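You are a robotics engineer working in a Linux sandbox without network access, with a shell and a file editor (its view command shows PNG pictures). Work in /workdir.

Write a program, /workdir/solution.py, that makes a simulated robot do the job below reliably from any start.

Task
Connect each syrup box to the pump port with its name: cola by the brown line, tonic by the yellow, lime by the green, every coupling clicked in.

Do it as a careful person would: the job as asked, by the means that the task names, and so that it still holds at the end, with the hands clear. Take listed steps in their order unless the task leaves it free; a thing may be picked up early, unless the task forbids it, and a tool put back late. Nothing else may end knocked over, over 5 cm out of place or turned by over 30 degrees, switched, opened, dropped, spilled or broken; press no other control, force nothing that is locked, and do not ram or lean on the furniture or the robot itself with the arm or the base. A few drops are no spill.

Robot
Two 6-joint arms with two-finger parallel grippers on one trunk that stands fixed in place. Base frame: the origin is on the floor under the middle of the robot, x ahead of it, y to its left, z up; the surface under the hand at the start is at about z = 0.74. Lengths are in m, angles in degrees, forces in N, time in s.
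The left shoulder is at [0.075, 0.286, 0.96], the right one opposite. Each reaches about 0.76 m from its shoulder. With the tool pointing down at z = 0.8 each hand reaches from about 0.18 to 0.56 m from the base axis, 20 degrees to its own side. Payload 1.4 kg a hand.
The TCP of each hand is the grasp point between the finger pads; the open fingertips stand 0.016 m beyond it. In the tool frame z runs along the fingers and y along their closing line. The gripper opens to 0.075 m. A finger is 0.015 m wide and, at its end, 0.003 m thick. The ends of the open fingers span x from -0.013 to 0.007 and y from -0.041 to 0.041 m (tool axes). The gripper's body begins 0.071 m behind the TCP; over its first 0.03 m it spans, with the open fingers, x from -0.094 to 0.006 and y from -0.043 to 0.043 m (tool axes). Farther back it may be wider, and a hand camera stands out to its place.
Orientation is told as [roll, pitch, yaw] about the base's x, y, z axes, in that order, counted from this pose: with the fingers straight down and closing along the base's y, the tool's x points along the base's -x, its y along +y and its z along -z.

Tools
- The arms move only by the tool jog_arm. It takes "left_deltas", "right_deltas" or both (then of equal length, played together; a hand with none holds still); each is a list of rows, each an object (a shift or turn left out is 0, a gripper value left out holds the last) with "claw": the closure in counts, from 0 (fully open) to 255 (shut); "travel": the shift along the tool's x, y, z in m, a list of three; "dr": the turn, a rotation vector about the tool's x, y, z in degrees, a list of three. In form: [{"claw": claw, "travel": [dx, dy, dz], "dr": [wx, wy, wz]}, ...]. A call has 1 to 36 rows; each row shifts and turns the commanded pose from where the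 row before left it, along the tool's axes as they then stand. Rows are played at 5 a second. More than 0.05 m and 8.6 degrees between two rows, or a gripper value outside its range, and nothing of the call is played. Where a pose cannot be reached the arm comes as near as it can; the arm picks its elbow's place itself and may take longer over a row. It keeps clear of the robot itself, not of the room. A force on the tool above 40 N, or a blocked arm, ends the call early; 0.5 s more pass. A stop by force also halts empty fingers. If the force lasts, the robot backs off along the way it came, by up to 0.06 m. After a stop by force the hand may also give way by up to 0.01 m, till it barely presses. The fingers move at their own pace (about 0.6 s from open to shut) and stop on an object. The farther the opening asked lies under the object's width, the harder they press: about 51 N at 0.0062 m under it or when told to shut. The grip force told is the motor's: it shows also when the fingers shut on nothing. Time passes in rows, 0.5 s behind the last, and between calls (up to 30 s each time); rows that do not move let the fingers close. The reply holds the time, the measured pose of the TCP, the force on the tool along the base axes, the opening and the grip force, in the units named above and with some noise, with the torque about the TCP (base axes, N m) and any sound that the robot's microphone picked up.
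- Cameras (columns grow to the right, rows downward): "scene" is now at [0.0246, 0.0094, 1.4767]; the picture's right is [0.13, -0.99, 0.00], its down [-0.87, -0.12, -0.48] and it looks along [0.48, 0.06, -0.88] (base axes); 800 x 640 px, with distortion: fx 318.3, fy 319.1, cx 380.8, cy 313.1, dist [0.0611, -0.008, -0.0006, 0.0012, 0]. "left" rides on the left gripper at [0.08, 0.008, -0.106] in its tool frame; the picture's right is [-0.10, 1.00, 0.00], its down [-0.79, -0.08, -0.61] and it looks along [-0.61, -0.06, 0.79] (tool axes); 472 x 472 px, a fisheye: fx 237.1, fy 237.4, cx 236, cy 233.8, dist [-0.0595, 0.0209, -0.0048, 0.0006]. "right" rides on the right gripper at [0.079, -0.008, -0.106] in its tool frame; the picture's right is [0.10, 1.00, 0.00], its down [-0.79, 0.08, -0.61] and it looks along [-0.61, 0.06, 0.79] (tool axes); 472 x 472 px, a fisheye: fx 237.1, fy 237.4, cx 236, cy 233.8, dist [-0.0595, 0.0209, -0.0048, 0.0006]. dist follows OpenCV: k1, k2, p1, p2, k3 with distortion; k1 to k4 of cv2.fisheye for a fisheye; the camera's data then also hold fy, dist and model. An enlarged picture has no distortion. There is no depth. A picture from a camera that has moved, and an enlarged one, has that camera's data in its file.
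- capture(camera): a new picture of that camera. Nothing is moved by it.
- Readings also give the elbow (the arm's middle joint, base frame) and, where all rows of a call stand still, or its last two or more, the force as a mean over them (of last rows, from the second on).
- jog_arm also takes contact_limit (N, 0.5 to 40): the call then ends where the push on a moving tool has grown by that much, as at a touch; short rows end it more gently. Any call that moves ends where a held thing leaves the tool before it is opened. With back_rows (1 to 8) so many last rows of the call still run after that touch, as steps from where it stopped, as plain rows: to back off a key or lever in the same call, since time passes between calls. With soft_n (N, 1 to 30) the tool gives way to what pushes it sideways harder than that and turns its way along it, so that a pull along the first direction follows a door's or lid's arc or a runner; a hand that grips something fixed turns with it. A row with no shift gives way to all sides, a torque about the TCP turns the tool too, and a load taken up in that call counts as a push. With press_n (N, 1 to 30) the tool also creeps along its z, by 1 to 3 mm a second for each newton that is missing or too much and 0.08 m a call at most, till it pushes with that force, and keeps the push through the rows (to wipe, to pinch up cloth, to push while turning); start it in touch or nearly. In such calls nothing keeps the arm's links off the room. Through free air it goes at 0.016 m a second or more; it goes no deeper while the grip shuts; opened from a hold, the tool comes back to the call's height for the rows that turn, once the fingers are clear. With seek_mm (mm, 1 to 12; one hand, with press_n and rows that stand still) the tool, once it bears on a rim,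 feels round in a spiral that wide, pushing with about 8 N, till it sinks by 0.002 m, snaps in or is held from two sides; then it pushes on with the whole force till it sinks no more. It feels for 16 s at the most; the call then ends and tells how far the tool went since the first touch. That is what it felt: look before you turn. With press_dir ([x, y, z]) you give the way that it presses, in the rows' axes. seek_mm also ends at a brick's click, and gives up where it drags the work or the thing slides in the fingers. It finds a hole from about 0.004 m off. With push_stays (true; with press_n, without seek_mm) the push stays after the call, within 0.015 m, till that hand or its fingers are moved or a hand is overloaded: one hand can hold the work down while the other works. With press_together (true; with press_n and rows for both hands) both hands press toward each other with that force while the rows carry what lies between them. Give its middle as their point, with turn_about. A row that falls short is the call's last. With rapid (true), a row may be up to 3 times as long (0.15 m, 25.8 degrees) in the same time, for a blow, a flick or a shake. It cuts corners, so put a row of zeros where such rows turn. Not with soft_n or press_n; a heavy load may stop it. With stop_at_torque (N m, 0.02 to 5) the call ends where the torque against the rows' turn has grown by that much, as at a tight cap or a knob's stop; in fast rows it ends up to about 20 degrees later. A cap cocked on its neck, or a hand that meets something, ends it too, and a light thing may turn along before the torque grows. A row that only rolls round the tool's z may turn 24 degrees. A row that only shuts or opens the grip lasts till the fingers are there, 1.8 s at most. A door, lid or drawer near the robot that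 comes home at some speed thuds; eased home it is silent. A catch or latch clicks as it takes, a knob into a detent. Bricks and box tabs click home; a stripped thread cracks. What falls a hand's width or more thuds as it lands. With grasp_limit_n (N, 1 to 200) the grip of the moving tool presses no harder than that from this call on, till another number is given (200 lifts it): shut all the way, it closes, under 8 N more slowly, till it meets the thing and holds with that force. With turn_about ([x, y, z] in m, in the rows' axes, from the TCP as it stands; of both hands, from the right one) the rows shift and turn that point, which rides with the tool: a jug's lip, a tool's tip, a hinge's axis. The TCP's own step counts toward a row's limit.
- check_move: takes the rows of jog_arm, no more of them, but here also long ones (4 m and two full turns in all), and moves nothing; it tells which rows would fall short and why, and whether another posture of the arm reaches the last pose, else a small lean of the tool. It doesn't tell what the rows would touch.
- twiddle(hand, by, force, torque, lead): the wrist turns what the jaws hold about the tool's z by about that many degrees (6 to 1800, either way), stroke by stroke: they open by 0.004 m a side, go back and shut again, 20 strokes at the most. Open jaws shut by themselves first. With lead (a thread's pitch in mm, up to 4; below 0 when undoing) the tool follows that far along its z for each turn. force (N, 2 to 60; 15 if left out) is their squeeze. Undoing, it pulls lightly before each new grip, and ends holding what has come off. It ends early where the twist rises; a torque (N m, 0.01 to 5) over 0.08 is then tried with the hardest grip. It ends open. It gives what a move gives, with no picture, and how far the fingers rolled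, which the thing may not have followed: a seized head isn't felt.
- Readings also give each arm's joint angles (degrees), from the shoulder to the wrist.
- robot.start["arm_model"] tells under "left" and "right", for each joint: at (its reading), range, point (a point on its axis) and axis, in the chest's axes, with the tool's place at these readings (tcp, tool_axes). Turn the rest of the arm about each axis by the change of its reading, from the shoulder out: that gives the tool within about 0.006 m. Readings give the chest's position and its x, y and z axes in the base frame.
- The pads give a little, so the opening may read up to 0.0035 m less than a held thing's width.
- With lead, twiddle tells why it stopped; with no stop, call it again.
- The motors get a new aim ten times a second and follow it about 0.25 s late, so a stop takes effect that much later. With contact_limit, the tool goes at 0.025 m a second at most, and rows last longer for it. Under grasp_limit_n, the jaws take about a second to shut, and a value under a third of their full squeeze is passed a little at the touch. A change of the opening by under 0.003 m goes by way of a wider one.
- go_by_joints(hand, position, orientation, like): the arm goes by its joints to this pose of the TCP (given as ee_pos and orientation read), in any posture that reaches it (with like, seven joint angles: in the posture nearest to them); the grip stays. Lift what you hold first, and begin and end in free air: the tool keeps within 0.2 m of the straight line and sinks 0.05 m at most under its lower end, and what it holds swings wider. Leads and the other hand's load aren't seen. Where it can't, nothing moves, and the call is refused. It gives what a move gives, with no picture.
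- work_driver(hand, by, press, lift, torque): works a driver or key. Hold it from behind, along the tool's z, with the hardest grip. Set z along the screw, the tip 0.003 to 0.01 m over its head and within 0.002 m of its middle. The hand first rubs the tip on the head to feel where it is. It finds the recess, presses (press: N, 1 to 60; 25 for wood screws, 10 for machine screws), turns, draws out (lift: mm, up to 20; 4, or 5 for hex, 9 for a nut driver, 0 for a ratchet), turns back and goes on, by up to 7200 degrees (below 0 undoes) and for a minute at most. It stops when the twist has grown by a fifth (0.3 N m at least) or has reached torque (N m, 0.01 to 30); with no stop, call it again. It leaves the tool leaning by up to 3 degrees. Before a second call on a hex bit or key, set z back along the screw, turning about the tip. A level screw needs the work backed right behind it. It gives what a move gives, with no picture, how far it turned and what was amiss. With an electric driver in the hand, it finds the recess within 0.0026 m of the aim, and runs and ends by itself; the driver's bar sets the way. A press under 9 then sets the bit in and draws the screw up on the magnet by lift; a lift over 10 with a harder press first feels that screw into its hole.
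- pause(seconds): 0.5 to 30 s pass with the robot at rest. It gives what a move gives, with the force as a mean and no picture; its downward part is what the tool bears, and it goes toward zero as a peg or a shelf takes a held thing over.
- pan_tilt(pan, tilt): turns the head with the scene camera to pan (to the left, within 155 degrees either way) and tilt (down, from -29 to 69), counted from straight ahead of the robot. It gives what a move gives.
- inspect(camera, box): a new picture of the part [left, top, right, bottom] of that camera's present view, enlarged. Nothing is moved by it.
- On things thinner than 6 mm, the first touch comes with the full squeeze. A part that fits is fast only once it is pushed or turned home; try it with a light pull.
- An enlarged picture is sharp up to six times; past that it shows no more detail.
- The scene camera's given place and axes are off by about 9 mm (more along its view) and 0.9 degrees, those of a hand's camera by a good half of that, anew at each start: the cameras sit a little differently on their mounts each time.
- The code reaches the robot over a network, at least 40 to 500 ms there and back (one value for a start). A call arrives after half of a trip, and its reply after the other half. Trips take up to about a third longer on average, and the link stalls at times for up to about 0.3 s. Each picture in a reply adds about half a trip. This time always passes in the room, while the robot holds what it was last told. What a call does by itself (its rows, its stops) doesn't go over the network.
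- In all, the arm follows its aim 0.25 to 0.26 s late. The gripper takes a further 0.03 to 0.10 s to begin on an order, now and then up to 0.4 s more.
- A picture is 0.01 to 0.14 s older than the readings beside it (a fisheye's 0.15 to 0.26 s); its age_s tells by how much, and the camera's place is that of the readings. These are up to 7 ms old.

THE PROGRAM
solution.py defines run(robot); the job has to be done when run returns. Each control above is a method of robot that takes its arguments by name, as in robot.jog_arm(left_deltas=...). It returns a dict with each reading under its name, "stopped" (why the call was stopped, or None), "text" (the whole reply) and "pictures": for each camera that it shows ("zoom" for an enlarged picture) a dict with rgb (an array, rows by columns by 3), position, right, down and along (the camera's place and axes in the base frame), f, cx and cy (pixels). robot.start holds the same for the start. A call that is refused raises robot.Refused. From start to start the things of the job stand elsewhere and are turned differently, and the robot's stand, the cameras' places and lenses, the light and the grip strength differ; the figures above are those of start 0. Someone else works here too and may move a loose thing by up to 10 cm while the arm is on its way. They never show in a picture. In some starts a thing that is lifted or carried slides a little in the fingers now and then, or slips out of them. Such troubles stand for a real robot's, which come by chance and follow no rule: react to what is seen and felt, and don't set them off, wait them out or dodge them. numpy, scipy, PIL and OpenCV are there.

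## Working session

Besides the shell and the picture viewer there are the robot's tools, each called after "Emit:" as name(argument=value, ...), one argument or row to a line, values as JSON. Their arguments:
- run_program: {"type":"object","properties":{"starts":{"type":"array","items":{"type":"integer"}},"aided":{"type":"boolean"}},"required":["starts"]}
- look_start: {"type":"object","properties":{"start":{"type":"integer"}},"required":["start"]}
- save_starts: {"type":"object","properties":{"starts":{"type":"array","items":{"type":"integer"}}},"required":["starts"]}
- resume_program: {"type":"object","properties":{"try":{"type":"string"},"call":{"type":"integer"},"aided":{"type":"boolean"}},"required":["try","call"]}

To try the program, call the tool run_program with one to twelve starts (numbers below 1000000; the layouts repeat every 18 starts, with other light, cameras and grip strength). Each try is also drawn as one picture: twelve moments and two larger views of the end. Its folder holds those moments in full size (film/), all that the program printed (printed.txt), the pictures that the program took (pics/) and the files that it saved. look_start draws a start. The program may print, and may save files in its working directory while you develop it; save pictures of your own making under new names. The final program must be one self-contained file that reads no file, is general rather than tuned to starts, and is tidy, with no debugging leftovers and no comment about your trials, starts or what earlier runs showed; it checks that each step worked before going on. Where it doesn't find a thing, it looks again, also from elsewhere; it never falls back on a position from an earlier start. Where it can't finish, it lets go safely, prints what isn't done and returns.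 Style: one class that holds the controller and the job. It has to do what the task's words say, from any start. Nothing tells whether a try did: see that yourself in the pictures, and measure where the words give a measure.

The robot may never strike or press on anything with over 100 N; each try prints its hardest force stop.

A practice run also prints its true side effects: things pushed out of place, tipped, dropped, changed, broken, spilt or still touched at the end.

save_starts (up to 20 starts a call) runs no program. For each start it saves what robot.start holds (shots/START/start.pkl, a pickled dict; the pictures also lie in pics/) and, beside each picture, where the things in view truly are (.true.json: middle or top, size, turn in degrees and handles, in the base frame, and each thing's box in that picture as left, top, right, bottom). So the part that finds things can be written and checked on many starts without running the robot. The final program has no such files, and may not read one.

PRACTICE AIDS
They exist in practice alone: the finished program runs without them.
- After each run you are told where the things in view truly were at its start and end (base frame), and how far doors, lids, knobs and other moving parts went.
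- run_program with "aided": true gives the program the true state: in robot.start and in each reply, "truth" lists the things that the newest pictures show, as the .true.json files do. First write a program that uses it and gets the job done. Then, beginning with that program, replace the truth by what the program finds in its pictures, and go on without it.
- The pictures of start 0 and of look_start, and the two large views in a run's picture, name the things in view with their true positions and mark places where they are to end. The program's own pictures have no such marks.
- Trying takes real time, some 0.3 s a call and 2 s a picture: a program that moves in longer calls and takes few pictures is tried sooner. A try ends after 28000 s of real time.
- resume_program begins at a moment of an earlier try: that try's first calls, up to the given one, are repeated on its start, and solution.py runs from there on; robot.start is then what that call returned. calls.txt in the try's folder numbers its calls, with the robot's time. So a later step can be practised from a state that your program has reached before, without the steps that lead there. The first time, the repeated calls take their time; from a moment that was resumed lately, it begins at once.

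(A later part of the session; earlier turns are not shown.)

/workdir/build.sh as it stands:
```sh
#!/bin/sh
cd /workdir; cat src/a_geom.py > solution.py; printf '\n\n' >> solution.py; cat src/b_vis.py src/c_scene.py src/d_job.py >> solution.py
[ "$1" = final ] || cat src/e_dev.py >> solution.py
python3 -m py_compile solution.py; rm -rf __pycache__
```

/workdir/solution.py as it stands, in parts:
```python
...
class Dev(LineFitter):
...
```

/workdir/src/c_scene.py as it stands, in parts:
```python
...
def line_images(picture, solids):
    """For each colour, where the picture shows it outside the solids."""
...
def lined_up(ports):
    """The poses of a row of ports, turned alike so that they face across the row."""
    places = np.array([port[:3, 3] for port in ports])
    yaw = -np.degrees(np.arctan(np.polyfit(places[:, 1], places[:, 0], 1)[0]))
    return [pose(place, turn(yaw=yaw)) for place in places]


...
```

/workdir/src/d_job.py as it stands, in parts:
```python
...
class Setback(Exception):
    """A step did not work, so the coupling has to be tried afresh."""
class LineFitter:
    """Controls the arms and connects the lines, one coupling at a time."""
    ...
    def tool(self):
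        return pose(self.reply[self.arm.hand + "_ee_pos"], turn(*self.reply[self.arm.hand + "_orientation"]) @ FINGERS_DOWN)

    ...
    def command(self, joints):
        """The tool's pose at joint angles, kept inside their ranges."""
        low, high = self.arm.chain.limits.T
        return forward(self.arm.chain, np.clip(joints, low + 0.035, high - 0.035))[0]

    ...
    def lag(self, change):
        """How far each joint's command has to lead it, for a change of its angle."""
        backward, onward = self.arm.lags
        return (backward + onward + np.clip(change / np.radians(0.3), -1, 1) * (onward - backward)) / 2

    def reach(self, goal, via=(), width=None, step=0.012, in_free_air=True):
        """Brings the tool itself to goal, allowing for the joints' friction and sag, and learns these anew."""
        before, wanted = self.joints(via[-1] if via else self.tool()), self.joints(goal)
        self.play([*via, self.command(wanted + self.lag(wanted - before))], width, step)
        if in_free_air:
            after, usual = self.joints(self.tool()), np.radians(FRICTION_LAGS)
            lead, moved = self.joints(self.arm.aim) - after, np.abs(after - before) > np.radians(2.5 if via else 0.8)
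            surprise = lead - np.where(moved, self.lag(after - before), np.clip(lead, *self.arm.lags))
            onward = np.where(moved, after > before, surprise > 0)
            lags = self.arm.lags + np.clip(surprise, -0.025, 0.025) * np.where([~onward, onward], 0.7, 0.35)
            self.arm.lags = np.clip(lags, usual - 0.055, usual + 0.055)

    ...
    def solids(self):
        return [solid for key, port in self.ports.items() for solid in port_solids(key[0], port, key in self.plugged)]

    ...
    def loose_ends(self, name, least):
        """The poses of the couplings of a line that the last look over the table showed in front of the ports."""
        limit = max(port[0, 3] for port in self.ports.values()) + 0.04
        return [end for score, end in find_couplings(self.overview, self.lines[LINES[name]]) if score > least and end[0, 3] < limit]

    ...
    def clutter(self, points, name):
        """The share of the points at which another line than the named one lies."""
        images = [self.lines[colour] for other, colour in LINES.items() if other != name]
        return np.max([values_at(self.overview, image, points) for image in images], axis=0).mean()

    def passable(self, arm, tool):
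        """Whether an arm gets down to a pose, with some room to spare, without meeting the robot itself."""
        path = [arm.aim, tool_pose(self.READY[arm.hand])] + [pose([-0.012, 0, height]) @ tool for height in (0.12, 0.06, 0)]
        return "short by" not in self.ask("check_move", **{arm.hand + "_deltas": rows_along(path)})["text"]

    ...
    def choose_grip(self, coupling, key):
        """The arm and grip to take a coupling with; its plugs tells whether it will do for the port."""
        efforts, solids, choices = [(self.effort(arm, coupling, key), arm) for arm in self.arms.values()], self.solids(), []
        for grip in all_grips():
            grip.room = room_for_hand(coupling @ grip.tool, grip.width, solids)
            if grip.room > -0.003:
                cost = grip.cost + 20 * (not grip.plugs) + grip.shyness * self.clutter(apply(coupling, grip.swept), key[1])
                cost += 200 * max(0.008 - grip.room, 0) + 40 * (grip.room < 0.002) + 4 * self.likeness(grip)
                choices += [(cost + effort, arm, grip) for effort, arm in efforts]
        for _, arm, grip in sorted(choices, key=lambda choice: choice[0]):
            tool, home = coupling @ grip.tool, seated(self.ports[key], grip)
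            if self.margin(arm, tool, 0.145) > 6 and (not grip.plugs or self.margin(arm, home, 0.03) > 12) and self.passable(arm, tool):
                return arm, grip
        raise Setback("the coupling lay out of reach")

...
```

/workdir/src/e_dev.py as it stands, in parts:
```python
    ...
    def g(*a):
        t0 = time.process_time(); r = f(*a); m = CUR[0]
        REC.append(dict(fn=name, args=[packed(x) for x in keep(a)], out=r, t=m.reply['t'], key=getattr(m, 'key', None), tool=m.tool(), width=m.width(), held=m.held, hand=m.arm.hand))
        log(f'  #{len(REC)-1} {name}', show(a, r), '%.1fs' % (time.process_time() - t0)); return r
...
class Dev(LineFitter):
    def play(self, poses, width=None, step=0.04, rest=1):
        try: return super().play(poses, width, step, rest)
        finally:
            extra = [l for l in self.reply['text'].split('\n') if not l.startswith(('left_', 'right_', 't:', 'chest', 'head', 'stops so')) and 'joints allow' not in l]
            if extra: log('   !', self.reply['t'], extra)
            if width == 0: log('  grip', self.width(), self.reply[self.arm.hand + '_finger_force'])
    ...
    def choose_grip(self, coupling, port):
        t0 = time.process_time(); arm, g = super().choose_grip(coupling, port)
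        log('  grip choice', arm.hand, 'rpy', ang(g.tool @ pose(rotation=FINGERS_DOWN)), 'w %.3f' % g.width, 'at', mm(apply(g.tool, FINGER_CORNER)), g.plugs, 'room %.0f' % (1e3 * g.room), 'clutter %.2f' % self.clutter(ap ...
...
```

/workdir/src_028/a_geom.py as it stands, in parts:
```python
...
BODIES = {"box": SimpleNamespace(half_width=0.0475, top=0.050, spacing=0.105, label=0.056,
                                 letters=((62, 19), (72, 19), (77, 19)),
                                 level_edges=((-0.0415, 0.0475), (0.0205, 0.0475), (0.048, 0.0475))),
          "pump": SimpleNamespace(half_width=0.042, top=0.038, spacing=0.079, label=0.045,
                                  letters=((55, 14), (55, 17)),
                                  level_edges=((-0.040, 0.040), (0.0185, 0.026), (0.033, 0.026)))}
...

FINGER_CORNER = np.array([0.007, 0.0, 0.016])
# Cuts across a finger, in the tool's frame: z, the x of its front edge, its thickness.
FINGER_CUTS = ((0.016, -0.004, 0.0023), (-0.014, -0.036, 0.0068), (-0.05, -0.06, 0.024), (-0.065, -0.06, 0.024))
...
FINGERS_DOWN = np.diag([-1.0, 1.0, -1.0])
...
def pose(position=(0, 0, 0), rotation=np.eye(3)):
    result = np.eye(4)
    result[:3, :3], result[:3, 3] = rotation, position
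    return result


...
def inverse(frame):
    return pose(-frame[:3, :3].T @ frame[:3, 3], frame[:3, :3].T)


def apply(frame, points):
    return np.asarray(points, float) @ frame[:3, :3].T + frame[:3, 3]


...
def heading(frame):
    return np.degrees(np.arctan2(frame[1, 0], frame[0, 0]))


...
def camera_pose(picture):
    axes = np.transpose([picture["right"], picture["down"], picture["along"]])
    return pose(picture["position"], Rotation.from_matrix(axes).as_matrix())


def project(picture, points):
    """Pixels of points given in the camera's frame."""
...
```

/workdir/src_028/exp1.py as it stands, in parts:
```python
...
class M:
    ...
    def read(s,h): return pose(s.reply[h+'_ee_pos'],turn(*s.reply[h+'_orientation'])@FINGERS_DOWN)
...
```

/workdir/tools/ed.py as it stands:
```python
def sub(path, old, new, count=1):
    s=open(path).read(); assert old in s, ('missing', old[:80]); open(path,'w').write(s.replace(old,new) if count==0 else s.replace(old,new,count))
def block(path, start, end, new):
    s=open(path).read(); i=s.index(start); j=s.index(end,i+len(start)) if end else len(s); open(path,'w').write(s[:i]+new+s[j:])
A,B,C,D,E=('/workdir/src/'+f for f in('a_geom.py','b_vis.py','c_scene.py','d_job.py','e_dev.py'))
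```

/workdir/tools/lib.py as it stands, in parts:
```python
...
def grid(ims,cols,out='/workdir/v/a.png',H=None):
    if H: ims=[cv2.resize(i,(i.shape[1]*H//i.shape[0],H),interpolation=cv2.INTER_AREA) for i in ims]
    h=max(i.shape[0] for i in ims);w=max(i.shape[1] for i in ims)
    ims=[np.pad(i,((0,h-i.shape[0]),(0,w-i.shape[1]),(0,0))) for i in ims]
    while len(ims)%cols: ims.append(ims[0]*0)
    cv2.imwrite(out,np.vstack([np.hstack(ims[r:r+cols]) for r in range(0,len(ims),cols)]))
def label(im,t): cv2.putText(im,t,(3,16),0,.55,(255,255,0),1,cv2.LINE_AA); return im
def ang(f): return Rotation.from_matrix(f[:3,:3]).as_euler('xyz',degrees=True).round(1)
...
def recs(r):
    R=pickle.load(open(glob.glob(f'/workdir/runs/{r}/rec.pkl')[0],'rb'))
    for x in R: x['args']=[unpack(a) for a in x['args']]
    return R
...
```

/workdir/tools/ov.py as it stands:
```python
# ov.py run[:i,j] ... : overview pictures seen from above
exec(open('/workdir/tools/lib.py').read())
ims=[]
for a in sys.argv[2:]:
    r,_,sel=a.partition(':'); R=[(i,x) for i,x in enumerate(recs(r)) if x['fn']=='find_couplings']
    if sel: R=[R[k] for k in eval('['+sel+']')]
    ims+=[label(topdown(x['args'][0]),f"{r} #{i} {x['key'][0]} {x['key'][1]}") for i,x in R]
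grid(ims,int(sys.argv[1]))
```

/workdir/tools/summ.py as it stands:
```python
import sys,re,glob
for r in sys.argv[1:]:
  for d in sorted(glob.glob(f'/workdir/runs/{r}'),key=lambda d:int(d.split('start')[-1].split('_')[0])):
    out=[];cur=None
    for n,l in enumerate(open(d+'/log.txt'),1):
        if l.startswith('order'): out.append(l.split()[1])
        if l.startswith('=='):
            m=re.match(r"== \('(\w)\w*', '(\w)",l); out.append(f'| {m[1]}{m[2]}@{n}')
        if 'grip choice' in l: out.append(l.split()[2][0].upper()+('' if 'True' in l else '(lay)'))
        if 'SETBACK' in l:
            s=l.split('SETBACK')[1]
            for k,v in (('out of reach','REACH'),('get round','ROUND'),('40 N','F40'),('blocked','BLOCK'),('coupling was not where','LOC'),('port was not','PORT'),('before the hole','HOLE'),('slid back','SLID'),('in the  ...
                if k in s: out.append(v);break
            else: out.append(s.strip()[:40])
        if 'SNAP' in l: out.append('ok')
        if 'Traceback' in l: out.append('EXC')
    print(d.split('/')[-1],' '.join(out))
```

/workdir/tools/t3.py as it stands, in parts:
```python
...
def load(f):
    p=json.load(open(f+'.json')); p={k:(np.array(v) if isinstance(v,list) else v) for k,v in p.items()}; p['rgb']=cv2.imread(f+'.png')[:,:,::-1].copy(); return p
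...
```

```bash
cd /workdir; python3 tools/summ.py '030_*'; grep -c INJECT runs/030_*/log.txt; grep -n "find_couplings\|grip choice\|SETBACK\|^==\|lay \|  grip \|INJECT\|   ! " runs/030_start216/log.txt | cut -c1-220 | head -60
```

```text
030_start216 R | pC@21 R ROUND | pC@39 R ok | pL@93 R(lay) BLOCK | pL@109 R(lay) stopped in row 4 (right hand): the force | pL@125 R(lay) | pL@145 R ok L | bL@191 L ok | bT@238 L ok | pT@280 R ok | bC@322 L ok
030_start218 R | pC@21 R SQUARE | pC@40 R ok R | pL@83 R ok L(lay) | bL@126 L(lay) | bL@143 L ok | bT@185 L ok | pT@229 R ok | bC@271 L ok
030_start221 R | pC@9 R ok | pL@52 R ok L | bL@103 L ok L | bT@173 L ok | pT@215 R ok | bC@260 L ok
030_start225 L | pC@23 L ok R | pL@66 R ok L(lay) | bL@114 L(lay) | bL@134 L ok L | bT@193 L ok | pT@237 R ok | bC@284 L ok
030_start227 R | pC@21 R SQUARE | pC@40 R ROUND | pC@58 R ok | pL@107 R ok L(lay) | bL@154 L(lay) | bL@175 L ok L | bT@231 L ok | pT@275 R ok | bC@317 L ok
030_start233 | pC@8 R ok R | pL@52 R ok L(lay) | bL@95 L(lay) | bL@114 L ok | bT@158 L ok | pT@200 R ok | bC@242 L ok
runs/030_start216/log.txt:1
runs/030_start218/log.txt:1
runs/030_start221/log.txt:1
runs/030_start225/log.txt:2
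runs/030_start227/log.txt:2
runs/030_start233/log.txt:0
5:  #4 find_couplings [(1.0, [0.406, 0.274], 89), (0.97, [0.42, -0.268], -90), (0.18, [0.417, -0.221], 84)] 0.3s
6:  #5 find_couplings [(1.0, [0.471, -0.283], -84), (0.99, [0.448, 0.26], 89), (0.21, [0.468, -0.236], 84)] 0.4s
7:  #6 find_couplings [(1.0, [0.324, 0.277], 89), (1.0, [0.333, -0.263], -84), (0.53, [0.639, 0.487], 6)] 0.7s
8:  grip choice right rpy [  0. -30.   0.] w 0.034 at [-9.  0. -4.] True room 31 clutter 0.00 margin 12 2.6s
9:  INJECT shove [15. 51.  0.]
19:  grip 0.0001 39.3
21:== ('pump', 'COLA') t 53.1
24:  #14 find_couplings [(1.0, [0.406, 0.274], 89), (0.96, [0.471, -0.265], -72), (0.22, [0.459, -0.22], 96)] 0.3s
25:  grip choice right rpy [ -0. -30.   8.] w 0.029 at [-8.9 -1.3 -4. ] True room 3 clutter 0.10 margin 44 2.0s
38:  SETBACK the fingers did not get round the coupling t 81.7
39:== ('pump', 'COLA') t 89.0
42:  #23 find_couplings [(1.0, [0.406, 0.274], 89), (0.91, [0.469, -0.265], -78), (0.22, [0.459, -0.22], 96)] 0.3s
43:  grip choice right rpy [ 17.2 -28.9  -0.5] w 0.029 at [-9.  -0.4 -3.1] True room 15 clutter 0.07 margin 37 1.7s
56:  grip 0.0167 51.0
81:   ! 151.4 ['heard: snap']
90:  #43 find_couplings [(0.99, [0.448, 0.26], 89), (0.95, [0.508, -0.28], -78), (0.26, [0.499, -0.238], 96)] 0.4s
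91:  #44 find_couplings [(0.98, [0.442, 0.329], 66), (0.22, [0.423, 0.29], -126), (0.13, [0.378, 0.203], -131)] 0.2s
92:  #45 find_couplings [(1.0, [0.324, 0.278], 89), (1.0, [0.333, -0.263], -84), (0.53, [0.639, 0.487], 6)] 0.7s
93:== ('pump', 'LIME') t 164.7
96:  #48 find_couplings [(0.99, [0.448, 0.26], 89), (0.95, [0.508, -0.28], -78), (0.26, [0.499, -0.238], 96)] 0.4s
97:  grip choice right rpy [ -17.2  -28.9 -171.5] w 0.026 at [ 9.   0.9 -3.5] False room 2 clutter 0.01 margin 7 1.7s
100:   ! 188.9 ['the right forearm leant on something, up to 13 N']
103:   ! 192.3 ['the right forearm leant on something, up to 17 N']
106:   ! 195.2 ['the right forearm leant on something, up to 28 N', 'stopped in row 4 (right hand): the arm was blocked (forearm on something outside); the commanded pose is now the measured one']
107:  SETBACK stopped in row 4 (right hand): the arm was blocked (forearm on something outside); the commanded pose is now the measured one t 195.2
108:   ! 196.7 ['the right forearm leant on something, up to 10 N']
109:== ('pump', 'LIME') t 198.3
112:  #54 find_couplings [(0.99, [0.448, 0.26], 89), (0.96, [0.508, -0.28], -78), (0.26, [0.499, -0.238], 96)] 0.3s
113:  grip choice right rpy [ -17.2  -28.9 -171.5] w 0.026 at [ 9.   0.9 -3.5] False room 2 clutter 0.02 margin 7 1.6s
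114:   ! 210.8 ['the right forearm leant on something, up to 6 N']
117:   ! 215.9 ['the right forearm leant on something, up to 12 N']
120:   ! 219.1 ['the right forearm leant on something, up to 12 N']
123:   ! 222.3 ['stopped in row 4 (right hand): the force on the tool passed its limit at 44 N (the readings are from after the stop); the commanded pose is now the measured one']
124:  SETBACK stopped in row 4 (right hand): the force on the tool passed its limit at 44 N (the readings are from after the stop); the commanded pose is now the measured one t 222.3
125:== ('pump', 'LIME') t 229.4
128:  #60 find_couplings [(0.99, [0.448, 0.26], 89), (0.96, [0.508, -0.28], -78), (0.26, [0.499, -0.238], 96)] 0.3s
129:  grip choice right rpy [ -17.2  -28.9 -171.5] w 0.026 at [ 9.   0.9 -3.5] False room 2 clutter 0.01 margin 7 1.1s
142:  grip 0.0172 51.1
143:  lay [ 0.404 -0.183  0.746] -54.84916947807773
145:== ('pump', 'LIME') t 277.6
148:  #69 find_couplings [(0.94, [0.43, -0.208], -66), (0.92, [0.471, 0.319], 78), (0.21, [0.411, -0.166], 108)] 0.3s
149:  grip choice right rpy [  0. -30.   0.] w 0.034 at [-9.  0. -4.] True room 31 clutter 0.00 margin 30 2.4s
158:  grip 0.0168 50.8
178:   ! 329.6 ['heard: snap']
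187:  #85 find_couplings [(0.91, [0.462, 0.287], 59), (0.2, [0.438, 0.25], -131), (0.16, [0.364, 0.022], -66)] 0.3s
188:  #86 find_couplings [(0.97, [0.445, 0.334], 59), (0.2, [0.423, 0.295], -126), (0.17, [0.372, 0.208], -131)] 0.2s
189:  #87 find_couplings [(1.01, [0.324, 0.278], 84), (1.0, [0.333, -0.263], -84), (0.52, [0.639, 0.487], 6)] 0.7s
190:  grip choice left rpy [  0. -30.   0.] w 0.034 at [-9.  0. -4.] True room 16 clutter 0.00 margin 52 2.3s
191:== ('box', 'LIME') t 343.4
194:  #90 find_couplings [(0.91, [0.462, 0.287], 59), (0.2, [0.438, 0.25], -131), (0.16, [0.415, 0.199], -114)] 0.3s
195:  grip choice left rpy [  0. -30.   0.] w 0.034 at [-9.  0. -4.] True room 16 clutter 0.00 margin 52 2.4s
205:  grip 0.0161 50.9
226:   ! 408.3 ['heard: snap']
235:  #107 find_couplings [(1.01, [0.324, 0.278], 84), (1.0, [0.333, -0.263], -84), (0.52, [0.639, 0.487], 6)] 0.7s
236:  #108 find_couplings [(0.21, [0.337, -0.004], 132), (0.2, [0.327, 0.076], 180), (0.19, [0.357, -0.025], -48)] 0.2s
237:  #109 find_couplings [(0.99, [0.442, 0.329], 59), (0.16, [0.37, 0.202], 66), (0.14, [0.421, 0.293], -131)] 0.2s
238:== ('box', 'TONIC') t 422.4
241:  #112 find_couplings [(1.01, [0.324, 0.278], 84), (1.0, [0.333, -0.263], -84), (0.52, [0.639, 0.487], 6)] 0.6s
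242:  grip choice left rpy [  0. -30.   0.] w 0.034 at [-9.  0. -4.] True room 130 clutter 0.00 margin 16 2.3s
251:  grip 0.0164 50.9
```

View /workdir/runs/030_start216/film.png

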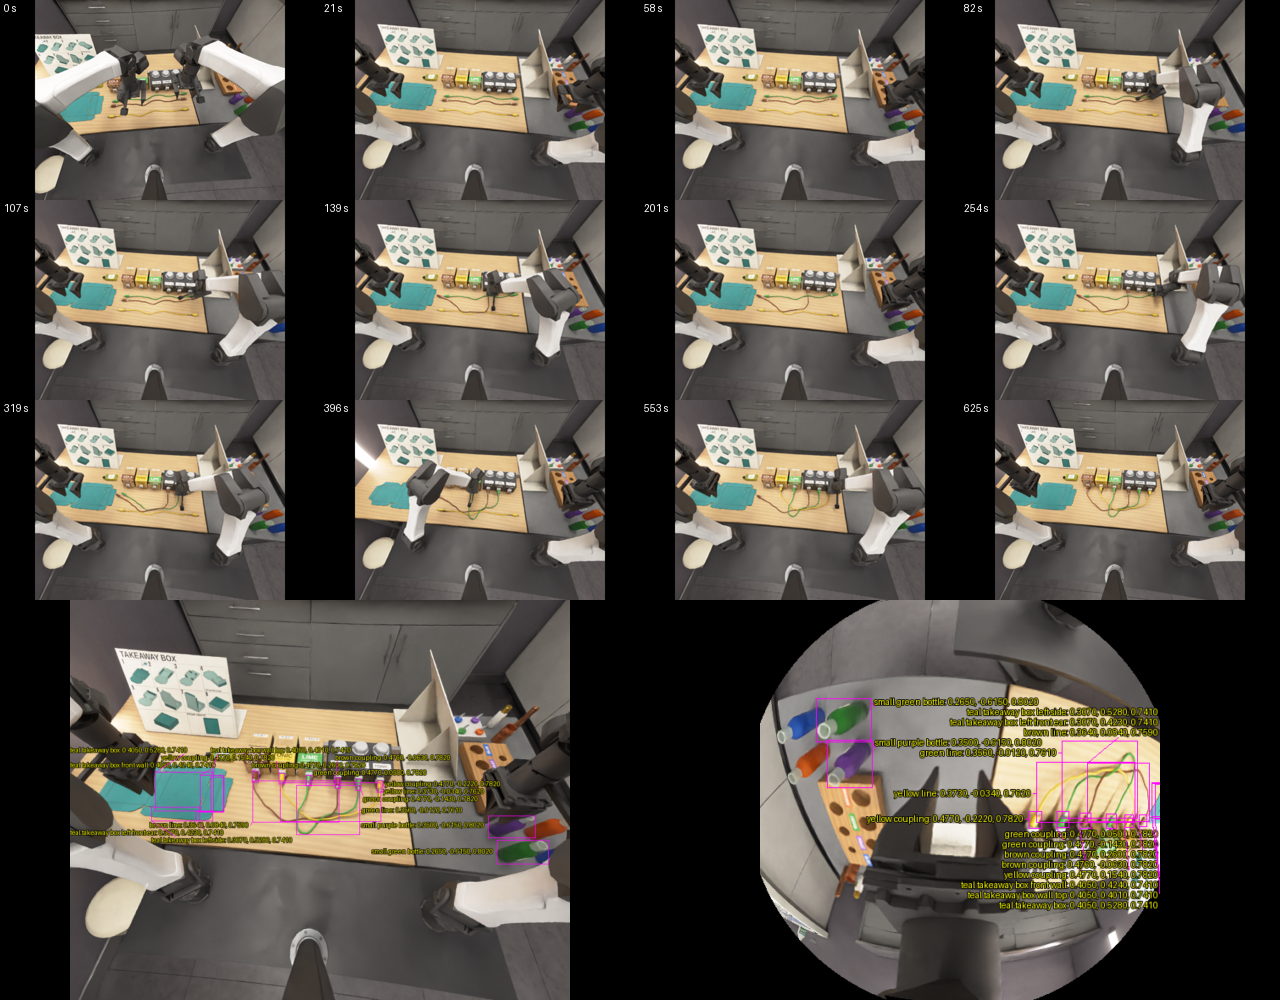

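```bash
cd /workdir && grep -l "leant on" runs/*/log.txt | tr '\n' ' '; echo; grep -h "leant on" runs/0[12]*/log.txt | cut -c1-160 | head -20; echo; grep "grip choice" runs/02[1-8]*/log.txt | grep False | sed 's/runs.//; s/.log.txt:  grip choice//' | cut -c1-130; python3 - <<'EOF'
import json,glob
for s in range(18):
    names={}
    for f in glob.glob(f'/workdir/shots/{s}/**/*.true.json',recursive=True):
        j=json.load(open(f)); L=j if isinstance(j,list) else j.get('things',j)
        for t in L: names[t['name']]=t
    print(s,{n:(t.get('middle'),t.get('size')) for n,t in names.items() if any(k in n for k in('leaflet','pump','card','sheet','cola syrup'))})
print(list(names))
EOF
```

```text
runs/030_start216/log.txt 

023_start181 left rpy [  0. -30.   0.] w 0.026 at -46 False room 13 clutter 0.00 margin 65 1.4s
023_start189 left rpy [  0. -30.   0.] w 0.026 at -66 False room 11 clutter 0.02 margin 58 1.4s
023_start191 left rpy [ -9.2 -29.7   4.6] w 0.026 at -46 False room 8 clutter 0.01 margin 50 1.4s
025_start207 left rpy [  0. -30.   0.] w 0.026 at [-64.    0.   -6.5] False room 12 clutter 0.01 margin 56 1.0s
025_start209 left rpy [  0. -30.   0.] w 0.026 at [-64.    0.   -6.5] False room 7 clutter 0.00 margin 49 1.3s
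025_start211 left rpy [  0. -30.   0.] w 0.026 at [-64.    0.   -6.5] False room 13 clutter 0.00 margin 48 1.5s
026_start217 left rpy [  0. -30.   0.] w 0.026 at [-44.    0.   -6.5] False room 6 clutter 0.00 margin 62 0.9s
026_start225 left rpy [  0. -30.   0.] w 0.026 at [-64.    0.   -6.5] False room 12 clutter 0.00 margin 53 1.0s
026_start227 left rpy [  0. -30.   0.] w 0.026 at [-64.    0.   -6.5] False room 10 clutter 0.00 margin 47 1.0s
026_start232 right rpy [  0. -30.   0.] w 0.026 at [-44.    0.   -6.5] False room 12 clutter 0.04 margin 51 1.0s
026_start233 left rpy [  0. -30.   0.] w 0.026 at [-44.    0.   -6.5] False room 11 clutter 0.00 margin 50 0.9s
028_start218 left rpy [  0. -30.   0.] w 0.026 at [-44.    0.   -6.5] False room 7 clutter 0.00 margin 41 1.5s
028_start225 left rpy [ -9.2 -29.7   4.6] w 0.026 at [-44.   -0.8  -5.4] False room 8 clutter 0.00 margin 50 1.4s
028_start225 left rpy [  0. -30.   0.] w 0.026 at [-44.    0.   -6.5] False room 6 clutter 0.00 margin 48 1.2s
028_start227 left rpy [  0. -30.   0.] w 0.026 at [-64.    0.   -6.5] False room 6 clutter 0.00 margin 47 1.4s
028_start227 left rpy [  0. -30. 180.] w 0.034 at [ 9. -0. -4.] False room 181 clutter 0.00 margin 22 18.9s
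028_start227 left rpy [ -9.2 -29.7   4.6] w 0.026 at [-64.   -0.8  -5.4] False room 7 clutter 0.00 margin 21 3.5s
0 {'syrup pump unit': (None, [0.25, 0.162, 0.108]), 'cola syrup box': (None, [0.095, 0.162, 0.092])}
1 {'syrup pump unit': (None, [0.25, 0.162, 0.108]), 'cola syrup box': (None, [0.095, 0.162, 0.092])}
2 {'syrup pump unit': (None, [0.25, 0.162, 0.108]), 'cola syrup box': (None, [0.095, 0.162, 0.092])}
3 {'syrup pump unit': (None, [0.25, 0.162, 0.108])}
4 {'syrup pump unit': (None, [0.25, 0.162, 0.108])}
5 {'syrup pump unit': (None, [0.25, 0.162, 0.108]), 'cola syrup box': (None, [0.095, 0.162, 0.092])}
6 {'syrup pump unit': (None, [0.25, 0.162, 0.108]), 'cola syrup box': (None, [0.095, 0.162, 0.092])}
7 {'syrup pump unit': (None, [0.25, 0.162, 0.108]), 'cola syrup box': (None, [0.095, 0.162, 0.092])}
8 {}
9 {}
10 {}
11 {}
12 {'syrup pump unit': (None, [0.25, 0.162, 0.108]), 'cola syrup box': (None, [0.095, 0.162, 0.092])}
13 {'syrup pump unit': (None, [0.25, 0.162, 0.108])}
14 {'syrup pump unit': (None, [0.25, 0.162, 0.108])}
15 {'syrup pump unit': (None, [0.25, 0.162, 0.108]), 'cola syrup box': (None, [0.095, 0.162, 0.092])}
16 {'syrup pump unit': (None, [0.25, 0.162, 0.108])}
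17 {'syrup pump unit': (None, [0.25, 0.162, 0.108])}
['green line', 'green coupling', 'brown line', 'brown coupling', 'yellow line', 'yellow coupling', 'syrup pump unit', 'lime syrup box', 'tonic syrup box']
```

View /workdir/start0/pics/000_scene.png

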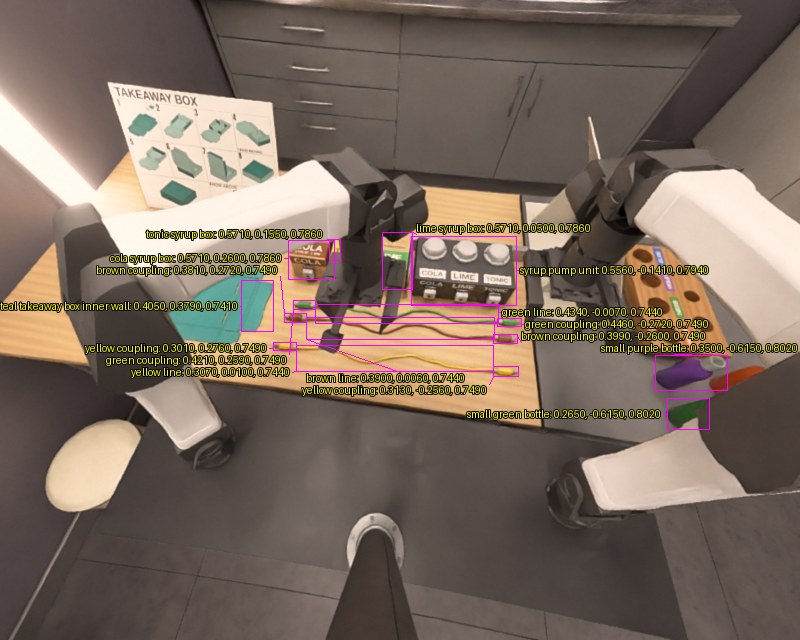

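```bash
cd /workdir && ls runs/030_start216/pics | head -8; cat > /tmp/t.py <<'EOF'
exec(open('/workdir/tools/lib.py').read())
import json
ims=[]
for r in ('030_start216','030_start225','030_start218','030_start227'):
    f=sorted(glob.glob(f'/workdir/runs/{r}/pics/*scene.png')); f=f[min(len(f)-1,2)]
    j=json.load(open(f[:-4]+'.json')); pic={**j,'rgb':cv2.imread(f)[:,:,::-1].copy()}
    im=pic['rgb'][:,:,::-1].copy()
    for x in np.arange(.3,.91,.1):
        for y in np.arange(-.7,.81,.1):
            p=project(pic,apply(inverse(camera_pose(pic)),[x,y,.74]))[0]
            cv2.circle(im,(int(p[0]),int(p[1])),2,(255,0,255) if abs(x-.5)>.01 and abs(y)>.01 else (0,0,255),-1)
    ims.append(label(im[40:440],r+f[-14:]))
grid(ims,2)
EOF
python3 /tmp/t.py
```

```text
000_left.json
000_left.png
000_right.json
000_right.png
000_scene.json
000_scene.png
005_scene.json
005_scene.png
```

View /workdir/v/a.png

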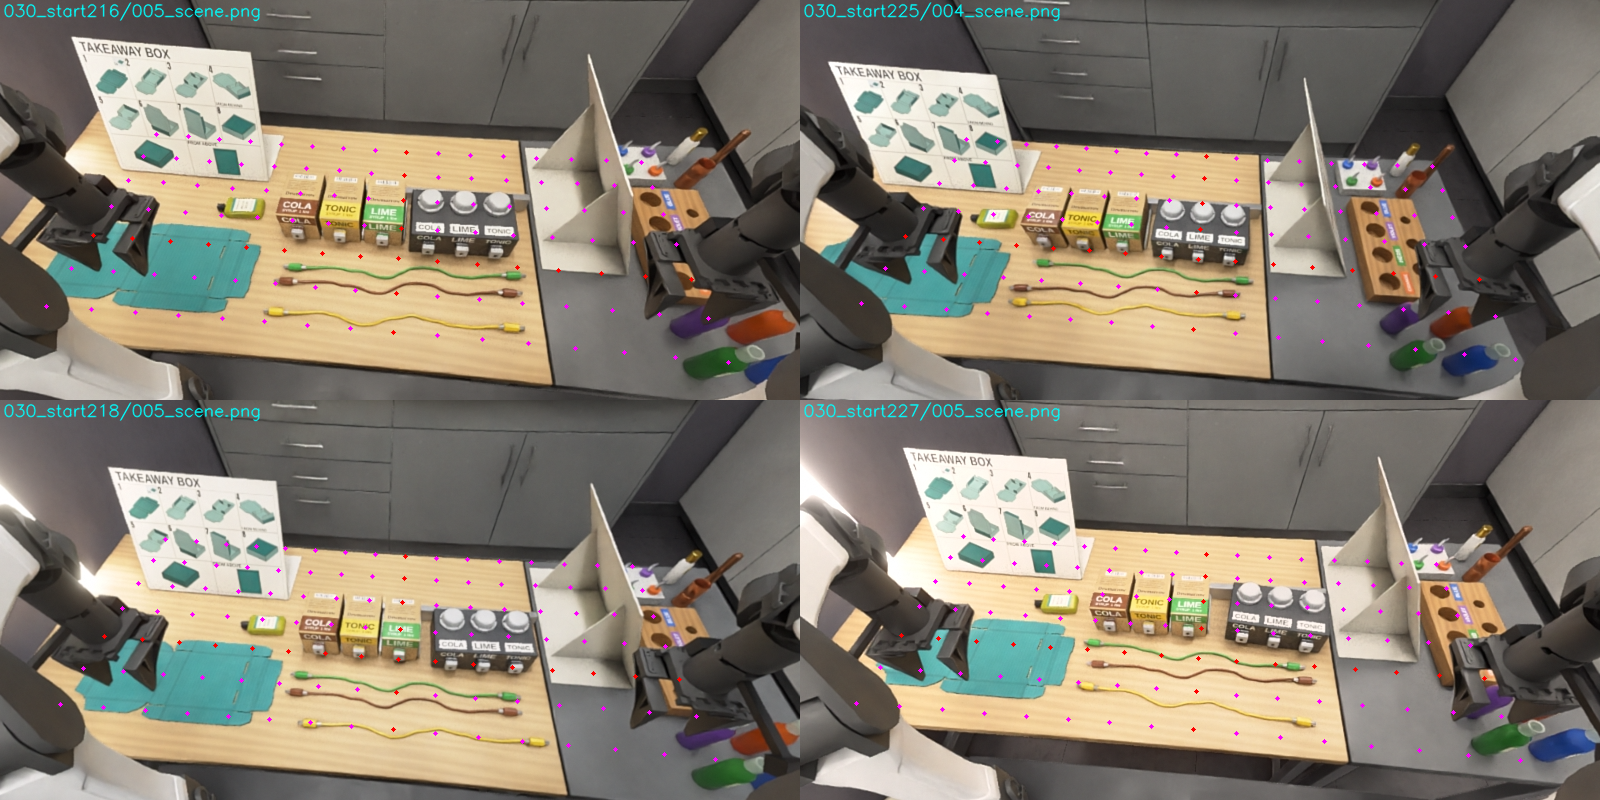

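```bash
cd /workdir && cat > /tmp/t.py <<'EOF'
exec(open('/workdir/tools/lib.py').read())
import json
S=pickle.load(open('/workdir/shots/0/start.pkl','rb')); m=S['arm_model']['right']
T=np.array(m['tool_axes']); 
for j in m['joints'] if 'joints' in m else []: print(j)
print({k:v for k,v in m.items() if k!='joints'})
rays=[]
for r,px,dy in (('030_start216/pics/005_scene',(589,95),0),('030_start225/pics/004_scene',(505,118),.15),('030_start218/pics/005_scene',(591,125),-.05)):
    j=json.load(open(f'/workdir/runs/{r}.json')); pic={**j,'rgb':np.zeros((640,800,3))}
    d=np.array(j['dist']); K=np.array([[j['f'],0,j['cx']],[0,j['fy'],j['cy']],[0,0,1]])
    u=cv2.undistortPoints(np.float64([[px]]),K,d)[0,0]; C=camera_pose(pic); v=C[:3,:3]@[*u,1]; rays.append((C[:3,3]-[0,dy,0],v/np.linalg.norm(v)))
A=sum(np.eye(3)-np.outer(v,v) for o,v in rays); b=sum((np.eye(3)-np.outer(v,v))@o for o,v in rays); print(np.linalg.solve(A,b))
EOF
python3 /tmp/t.py; grep -n "def forward" -B12 -A14 src/a_geom.py
```

```text
{'at': [10.27, 5.44, 0.0, 94.88, 79.38, 89.5, 10.09], 'range': [[-148.0, 173.0], [-88.0, 118.0], [0.0, 0.0], [2.0, 175.0], [-88.0, 88.0], [2.0, 178.0], [-118.0, 118.0]], 'point': [[0.06, -0.3, -0.0409], [0.0797, -0.2964, 0.0], [0.0797, -0.2964, 0.0], [0.1043, -0.2919, 0.2628], [0.3521, -0.247, 0.2779], [0.3913, -0.2399, 0.2041], [0.3526, -0.2467, 0.1686]], 'axis': [[0.0, 0.0, 1.0], [-0.1783, 0.984, 0.0], [0.0, 0.0, 0.0], [-0.1783, 0.984, 0.0], [-0.1783, 0.984, 0.0], [-0.984, -0.1783, -0.0051], [0.0035, 0.0095, -1.0]], 'slides': [False, False, False, False, False, False, False], 'tcp': [0.309, -0.2456, 0.0375], 'tool_axes': [[-1.0, -0.0032, -0.0035], [-0.0033, 1.0, 0.0094], [0.0035, 0.0095, -1.0]]}
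[ 0.8017 -0.3504  1.057 ]
100-
101-
102-def arm_chain(start, hand):
103-    model = start["arm_model"][hand]
104-    chest = pose(start["chest position"], np.transpose(start["chest axes"]))
105-    axes = np.array(model["axis"])[JOINTS] @ chest[:3, :3].T
106-    tool = Rotation.from_matrix(chest[:3, :3] @ np.transpose(model["tool_axes"])).as_matrix()
107-    return SimpleNamespace(rest=np.radians(model["at"])[JOINTS], limits=np.radians(model["range"])[JOINTS],
108-                           points=apply(chest, model["point"])[JOINTS], tool=pose(apply(chest, model["tcp"]), tool),
109-                           axes=axes / np.linalg.norm(axes, axis=1, keepdims=True))
110-
111-
112:def forward(chain, joints):
113-    """The tool's pose and Jacobian."""
114-    frame, axes, points = np.eye(4), [], []
115-    for axis, point, angle in zip(chain.axes, chain.points, joints - chain.rest):
116-        axes.append(frame[:3, :3] @ axis)
117-        points.append(apply(frame, point))
118-        rotation = rodrigues(axis * angle)
119-        frame = frame @ pose(point - rotation @ point, rotation)
120-    frame = frame @ chain.tool
121-    return frame, np.hstack([np.cross(axes, frame[:3, 3] - np.array(points)), axes]).T
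122-
123-
124-def solve_joints(chain, goal, joints):
125-    """The joint angles near the given ones that put the tool at goal, or None."""
126-    weights = np.array([1, 1, 1, 0.2, 0.2, 0.2])
```

```bash
cd /workdir && cat > /tmp/e.py <<'EOF'
exec(open('/workdir/tools/ed.py').read())
sub(A,'''FINGER_CORNER = np.array([0.007, 0.0, 0.016])
''','''FINGER_CORNER, WRIST = np.array([0.007, 0.0, 0.016]), np.array([-0.04, 0.0, -0.22])
''')
sub(D,'''    def passable(self, arm, tool):''','''    def strays(self, tool):
        """Whether the wrist would lean out beside the row of ports, where other things stand."""
        (x, y, _), places = apply(tool, WRIST), np.array([port[:3, 3] for port in self.ports.values()])
        return x > places[:, 0].min() - 0.09 and not places[:, 1].min() - 0.1 < y < places[:, 1].max() + 0.1

    def passable(self, arm, tool):''')
sub(D,'''            if grip.room > -0.003:
''','''            if grip.room > -0.003 and not self.strays(coupling @ grip.tool):
''')
sub(D,'''        self.play([*via, self.command(wanted + self.lag(wanted - before))], width, step)
''','''        self.play([*via, self.command(wanted + self.lag(wanted - before))], width, step)
        if "leant on" in self.reply["text"]:
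            raise Setback("the arm touched something")
''')
EOF
python3 /tmp/e.py; ./build.sh; cat tools/fake.py | head -50; grep -n "find_couplings" runs/030_start2{18,27}/log.txt | head -12 | cut -c1-200; python3 tools/ov.py 3 030_start216:3,4,8 030_start227:3,4,5 030_start218:3,4 030_start225:3
```

```text
# a dry run against a robot that replays recorded results, to catch slips in the code
exec(open('/workdir/tools/lib.py').read())
S=pickle.load(open('/workdir/shots/0/start.pkl','rb')); R=recs('012_start0')
class Fake:
    Refused=RuntimeError
    def __init__(s): s.start=S; s.r=dict(S); s.T={h:pose(S[h+'_ee_pos'],turn(*S[h+'_orientation'])@FINGERS_DOWN) for h in HANDS}; s.n=0
    def out(s,text=''):
        for h in HANDS: s.r[h+'_ee_pos']=s.T[h][:3,3]; s.r[h+'_orientation']=Rotation.from_matrix(s.T[h][:3,:3]@FINGERS_DOWN).as_euler('xyz',degrees=True)
        s.r.update(text=text,stopped=None,t=s.r['t']+1); return dict(s.r)
    def jog_arm(s,**k):
        (h,rows),=k.items(); h=h.split('_')[0]; assert 1<=len(rows)<=36; s.n+=len(rows)
        for r in rows:
            assert np.linalg.norm(r['travel'])<=.05 and np.linalg.norm(r['dr'])<=8.6,r
            s.T[h]=nudged(s.T[h],np.r_[r['travel'],np.radians(r['dr'])])
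            if 'claw' in r: s.r[h+'_width']=max(.0165,.075*(1-r['claw']/255))
        return s.out('heard: snap' if max(sys._getframe(4).f_locals.get('forces',[0]))>20 else '')
    def go_by_joints(s,hand,position,orientation,like): s.T[hand]=tool_pose(position); return s.out()
    def check_move(s,**k): return {'text':''}
    def pan_tilt(s,**k): return s.out()
    def capture(s,camera): return {**S,'text':''}
    def inspect(s,camera,box):
        if camera=='scene':
            y=sys._getframe(2).f_locals['y_range'][0]; return {'text':'','pictures':{'zoom':R[0 if y==-.05 else 1 if y==-.36 else 2]['args'][0]}}
        c=s.T[camera]@inverse(pose(S[camera+'_ee_pos'],turn(*S[camera+'_orientation'])@FINGERS_DOWN))@camera_pose(S['pictures'][camera])
        return {'text':'','pictures':{'zoom':{**R[5]['args'][0],'position':c[:3,3],'right':c[:3,0],'down':c[:3,1],'along':c[:3,2]}}}
def find_fingers(p,e,w): return e,1,1
def find_lying_coupling(p,c,e,w): return e,1,1
find_held_coupling=find_lying_coupling
def find_hole(p,e,c,k): return e,1,1
def find_station(p,k,pl,fr,e,c): return e,1,1
_fc=find_couplings
def find_couplings(p,i):
    r=_fc(p,i)[:2]; m=CUR[0]; r.sort(key=lambda e:abs(e[1][1,3]-m.ports[m.key][1,3])); return r
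import os; os.chdir('/tmp'); exec(open('/workdir/src/e_dev.py').read())
Dev.nose=lambda s,f=Dev.nose:f(s) if sys._getframe(1).f_code.co_name in('line_up','enter') else np.array([.014,0,0]); Dev.check_work=lambda s:None
f=Fake(); t0=time.time(); run(f); print('rows',f.n,'%.1fs'%(time.time()-t0))
runs/030_start218/log.txt:5:  #4 find_couplings [(0.99, [0.375, 0.251], 89), (0.97, [0.367, -0.275], -90)] 0.2s
runs/030_start218/log.txt:6:  #5 find_couplings [(1.0, [0.409, -0.277], -90), (0.99, [0.426, 0.248], 89), (0.22, [0.409, -0.232], 84)] 0.2s
runs/030_start218/log.txt:7:  #6 find_couplings [(1.0, [0.297, 0.2], 89), (1.0, [0.298, -0.326], -90), (0.53, [0.595, 0.34], 18)] 0.7s
runs/030_start218/log.txt:24:  #14 find_couplings [(0.99, [0.375, 0.251], 89), (0.92, [0.399, -0.275], -84)] 0.2s
runs/030_start218/log.txt:43:  #23 find_couplings [(0.99, [0.373, 0.25], 89), (0.95, [0.366, -0.275], -96)] 0.2s
runs/030_start218/log.txt:79:  #37 find_couplings [(0.98, [0.426, 0.248], 89), (0.98, [0.397, -0.277], -96), (0.24, [0.402, -0.23], 72)] 0.3s
runs/030_start218/log.txt:80:  #38 find_couplings [(0.97, [0.396, 0.286], 72)] 0.2s
runs/030_start218/log.txt:81:  #39 find_couplings [(1.01, [0.297, 0.202], 89), (1.0, [0.298, -0.326], -90), (0.53, [0.597, 0.34], 6)] 0.6s
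runs/030_start218/log.txt:86:  #42 find_couplings [(0.99, [0.397, -0.277], -96), (0.98, [0.426, 0.248], 89), (0.24, [0.402, -0.23], 72)] 0.3s
runs/030_start218/log.txt:122:  #56 find_couplings [(0.93, [0.457, 0.217], 59), (0.19, [0.37, 0.074], 48), (0.19, [0.345, 0.044], -131)] 0.1s
runs/030_start218/log.txt:123:  #57 find_couplings [(0.97, [0.396, 0.286], 72)] 0.1s
runs/030_start218/log.txt:124:  #58 find_couplings [(1.01, [0.297, 0.202], 89), (1.0, [0.298, -0.326], -90), (0.53, [0.597, 0.34], 6)] 0.5s
```

View /workdir/v/a.png

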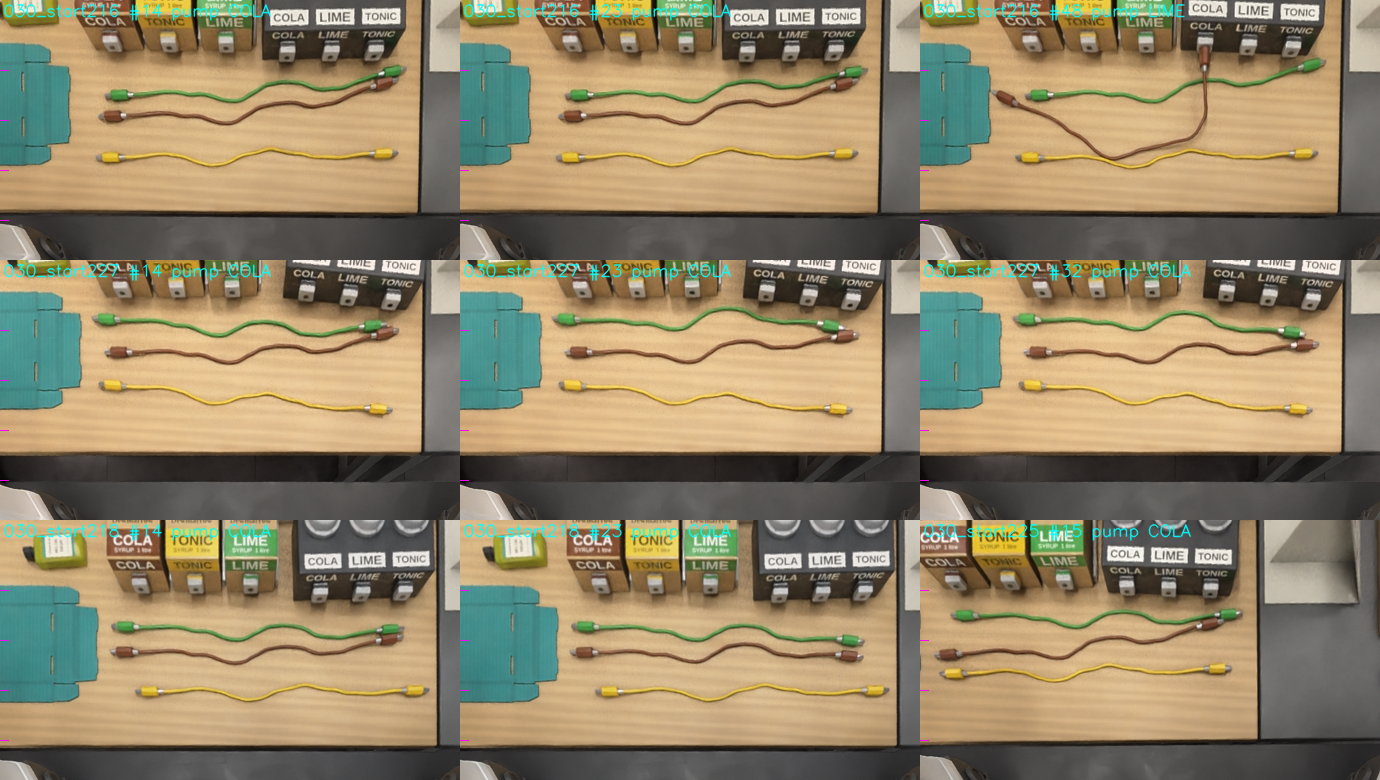

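```bash
cd /workdir && cat > /tmp/t.py <<'EOF'
exec(open('/workdir/tools/lib.py').read())
def state(r,idx,plugged):
    R=recs(r); ports={}
    for x in R[:idx]:
        if x['fn']=='find_ports': ports.update({(k,n):p for f,k,n,p in x['out'] if f>.7})
    for kind in BODIES:
        ks=[k for k in ports if k[0]==kind]; ports.update(zip(ks,lined_up([ports[k] for k in ks])))
    S=pickle.load(open(f"/workdir/shots/{int(r.split('start')[1])%18}/start.pkl",'rb'))
    m=LineFitter(SimpleNamespace(start=S)); m.ports=ports; m.plugged=plugged; m.overview=R[idx]['args'][0]; m.lines=line_images(m.overview,m.solids()); m.passable=lambda *a:True
    return m,R[idx]
def show(m,key,n):
    c=min(m.loose_ends(key[1],.6),key=lambda e:np.linalg.norm((e-m.ports[key])[:2,3])); print(key,c[:2,3],heading(c))
    for _ in range(n):
        try: arm,g=m.choose_grip(c,key)
        except Setback as e: print(e); break
        print('  ',arm.hand,ang(g.tool@pose(rotation=FINGERS_DOWN)),round(g.width,3),apply(g.tool,FINGER_CORNER)*1e3,g.plugs,'room',round(g.room*1e3),'clut %.2f'%m.clutter(apply(c,g.swept),key[1]),'wrist',apply(c@g.tool,WRIST)); m.failed_grips.append(g)
m,x=state('030_start216',48,{('pump','COLA')}); show(m,('pump','LIME'),3)
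P={('pump','COLA'),('pump','LIME'),('box','LIME')}
for i in (102,117,135): m,x=state('028_start227',i,P); show(m,('box','TONIC'),6)
EOF
python3 /tmp/t.py; python3 tools/fake.py | tail -3
```

```text
('pump', 'LIME') [ 0.5085 -0.28  ] -78.0
   right [ 17.2 -28.9  -8.5] 0.034 [-9.      0.6684 -2.4944] True room -2 clut 0.01 wrist [ 0.4335 -0.2077  0.9666]
   right [ 16.1 -21.2  10. ] 0.04 [-9.9295 -2.377  -1.6869] True room -1 clut 0.00 wrist [ 0.429  -0.2599  0.9757]
   right [ 15.5 -14.5  -4. ] 0.034 [-11.25     0.6684  -2.4944] True room -1 clut 0.01 wrist [ 0.4428 -0.2664  0.9784]
('box', 'TONIC') [0.369  0.2465] 66.0
   left [ -0. -30. -24.] 0.045 [-8.2219  3.6606 -4.    ] True room 112 clut 0.05 wrist [0.3049 0.1888 0.9729]
   left [  0. -30.   0.] 0.034 [-9.   0.   1.5] True room 113 clut 0.19 wrist [0.3339 0.1677 0.9784]
   left [ -0. -15. -24.] 0.045 [-10.2774   4.5758  -4.    ] True room 91 clut 0.05 wrist [0.349  0.2285 0.9851]
   left [ 17.2 -28.9 -32.5] 0.045 [-8.0946  3.9466 -1.1684] True room 92 clut 0.05 wrist [0.3441 0.1452 0.9679]
   left [  0. -30.   0.] 0.026 [-44.    0.   -6.5] False room 113 clut 0.24 wrist [0.3197 0.1357 0.9704]
   left [-17.2 -28.9 -15.5] 0.045 [-8.3493  3.3746 -1.1684] True room 135 clut 0.05 wrist [0.2656 0.2324 0.9679]
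('box', 'TONIC') [0.3645 0.278 ] 72.0
   left [  0. -30.   0.] 0.034 [-9.   0.   1.5] True room 119 clut 0.43 wrist [0.3378 0.1959 0.9784]
   left [ -0. -30. -24.] 0.045 [-8.2219  3.6606  1.5   ] True room 116 clut 0.22 wrist [0.3068 0.2139 0.9784]
   left [  0. -30.  16.] 0.04 [-8.6514 -2.4807  1.5   ] True room 109 clut 0.43 wrist [0.3615 0.1918 0.9784]
   left [  0. -30. -16.] 0.032 [-63.6514   2.4807  -6.5   ] False room 126 clut 0.14 wrist [0.2992 0.1541 0.9704]
   left [  0. -15.   0.] 0.034 [-11.25   0.     1.5 ] True room 110 clut 0.43 wrist [0.3562 0.2524 0.9906]
   left [  0. -15.   0.] 0.026 [-46.25   0.    -6.5 ] False room 121 clut 0.22 wrist [0.3454 0.2191 0.9826]
('box', 'TONIC') [0.357 0.293] 66.0
   left [  0. -30.   0.] 0.034 [-9.   0.   1.5] True room 125 clut 0.44 wrist [0.3219 0.2142 0.9784]
   left [ -0. -30. -24.] 0.045 [-8.2219  3.6606  1.5   ] True room 124 clut 0.29 wrist [0.2929 0.2353 0.9784]
   left [  0. -30.   0.] 0.016 [-37.    0.   -6.5] False room 135 clut 0.04 wrist [0.3105 0.1886 0.9704]
   left [  0. -30.  24.] 0.045 [-8.2219 -3.6606  1.5   ] True room 111 clut 0.41 wrist [0.357  0.2067 0.9784]
   left [  0. -30.   0.] 0.026 [-64.    0.   -6.5] False room 138 clut 0.20 wrist [0.2995 0.1639 0.9704]
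   left [  0. -15.   0.] 0.016 [-39.25   0.    -6.5 ] False room 125 clut 0.04 wrist [0.3347 0.2428 0.9826]
All three lines are connected and every coupling has clicked in.
attempts 6 plugged 6 t 137.0
rows 788 46.3s
```

```bash
cd /workdir && ./build.sh && cat src/shove.py >> solution.py && cat >> solution.py <<'EOF'
Dev.faults = [(('box', 'TONIC'), 'high'), (('box', 'LIME'), 'near'), (('pump', 'TONIC'), 'high')]
EOF
python3 -m py_compile solution.py; rm -rf __pycache__
```

```text
(no output)
```

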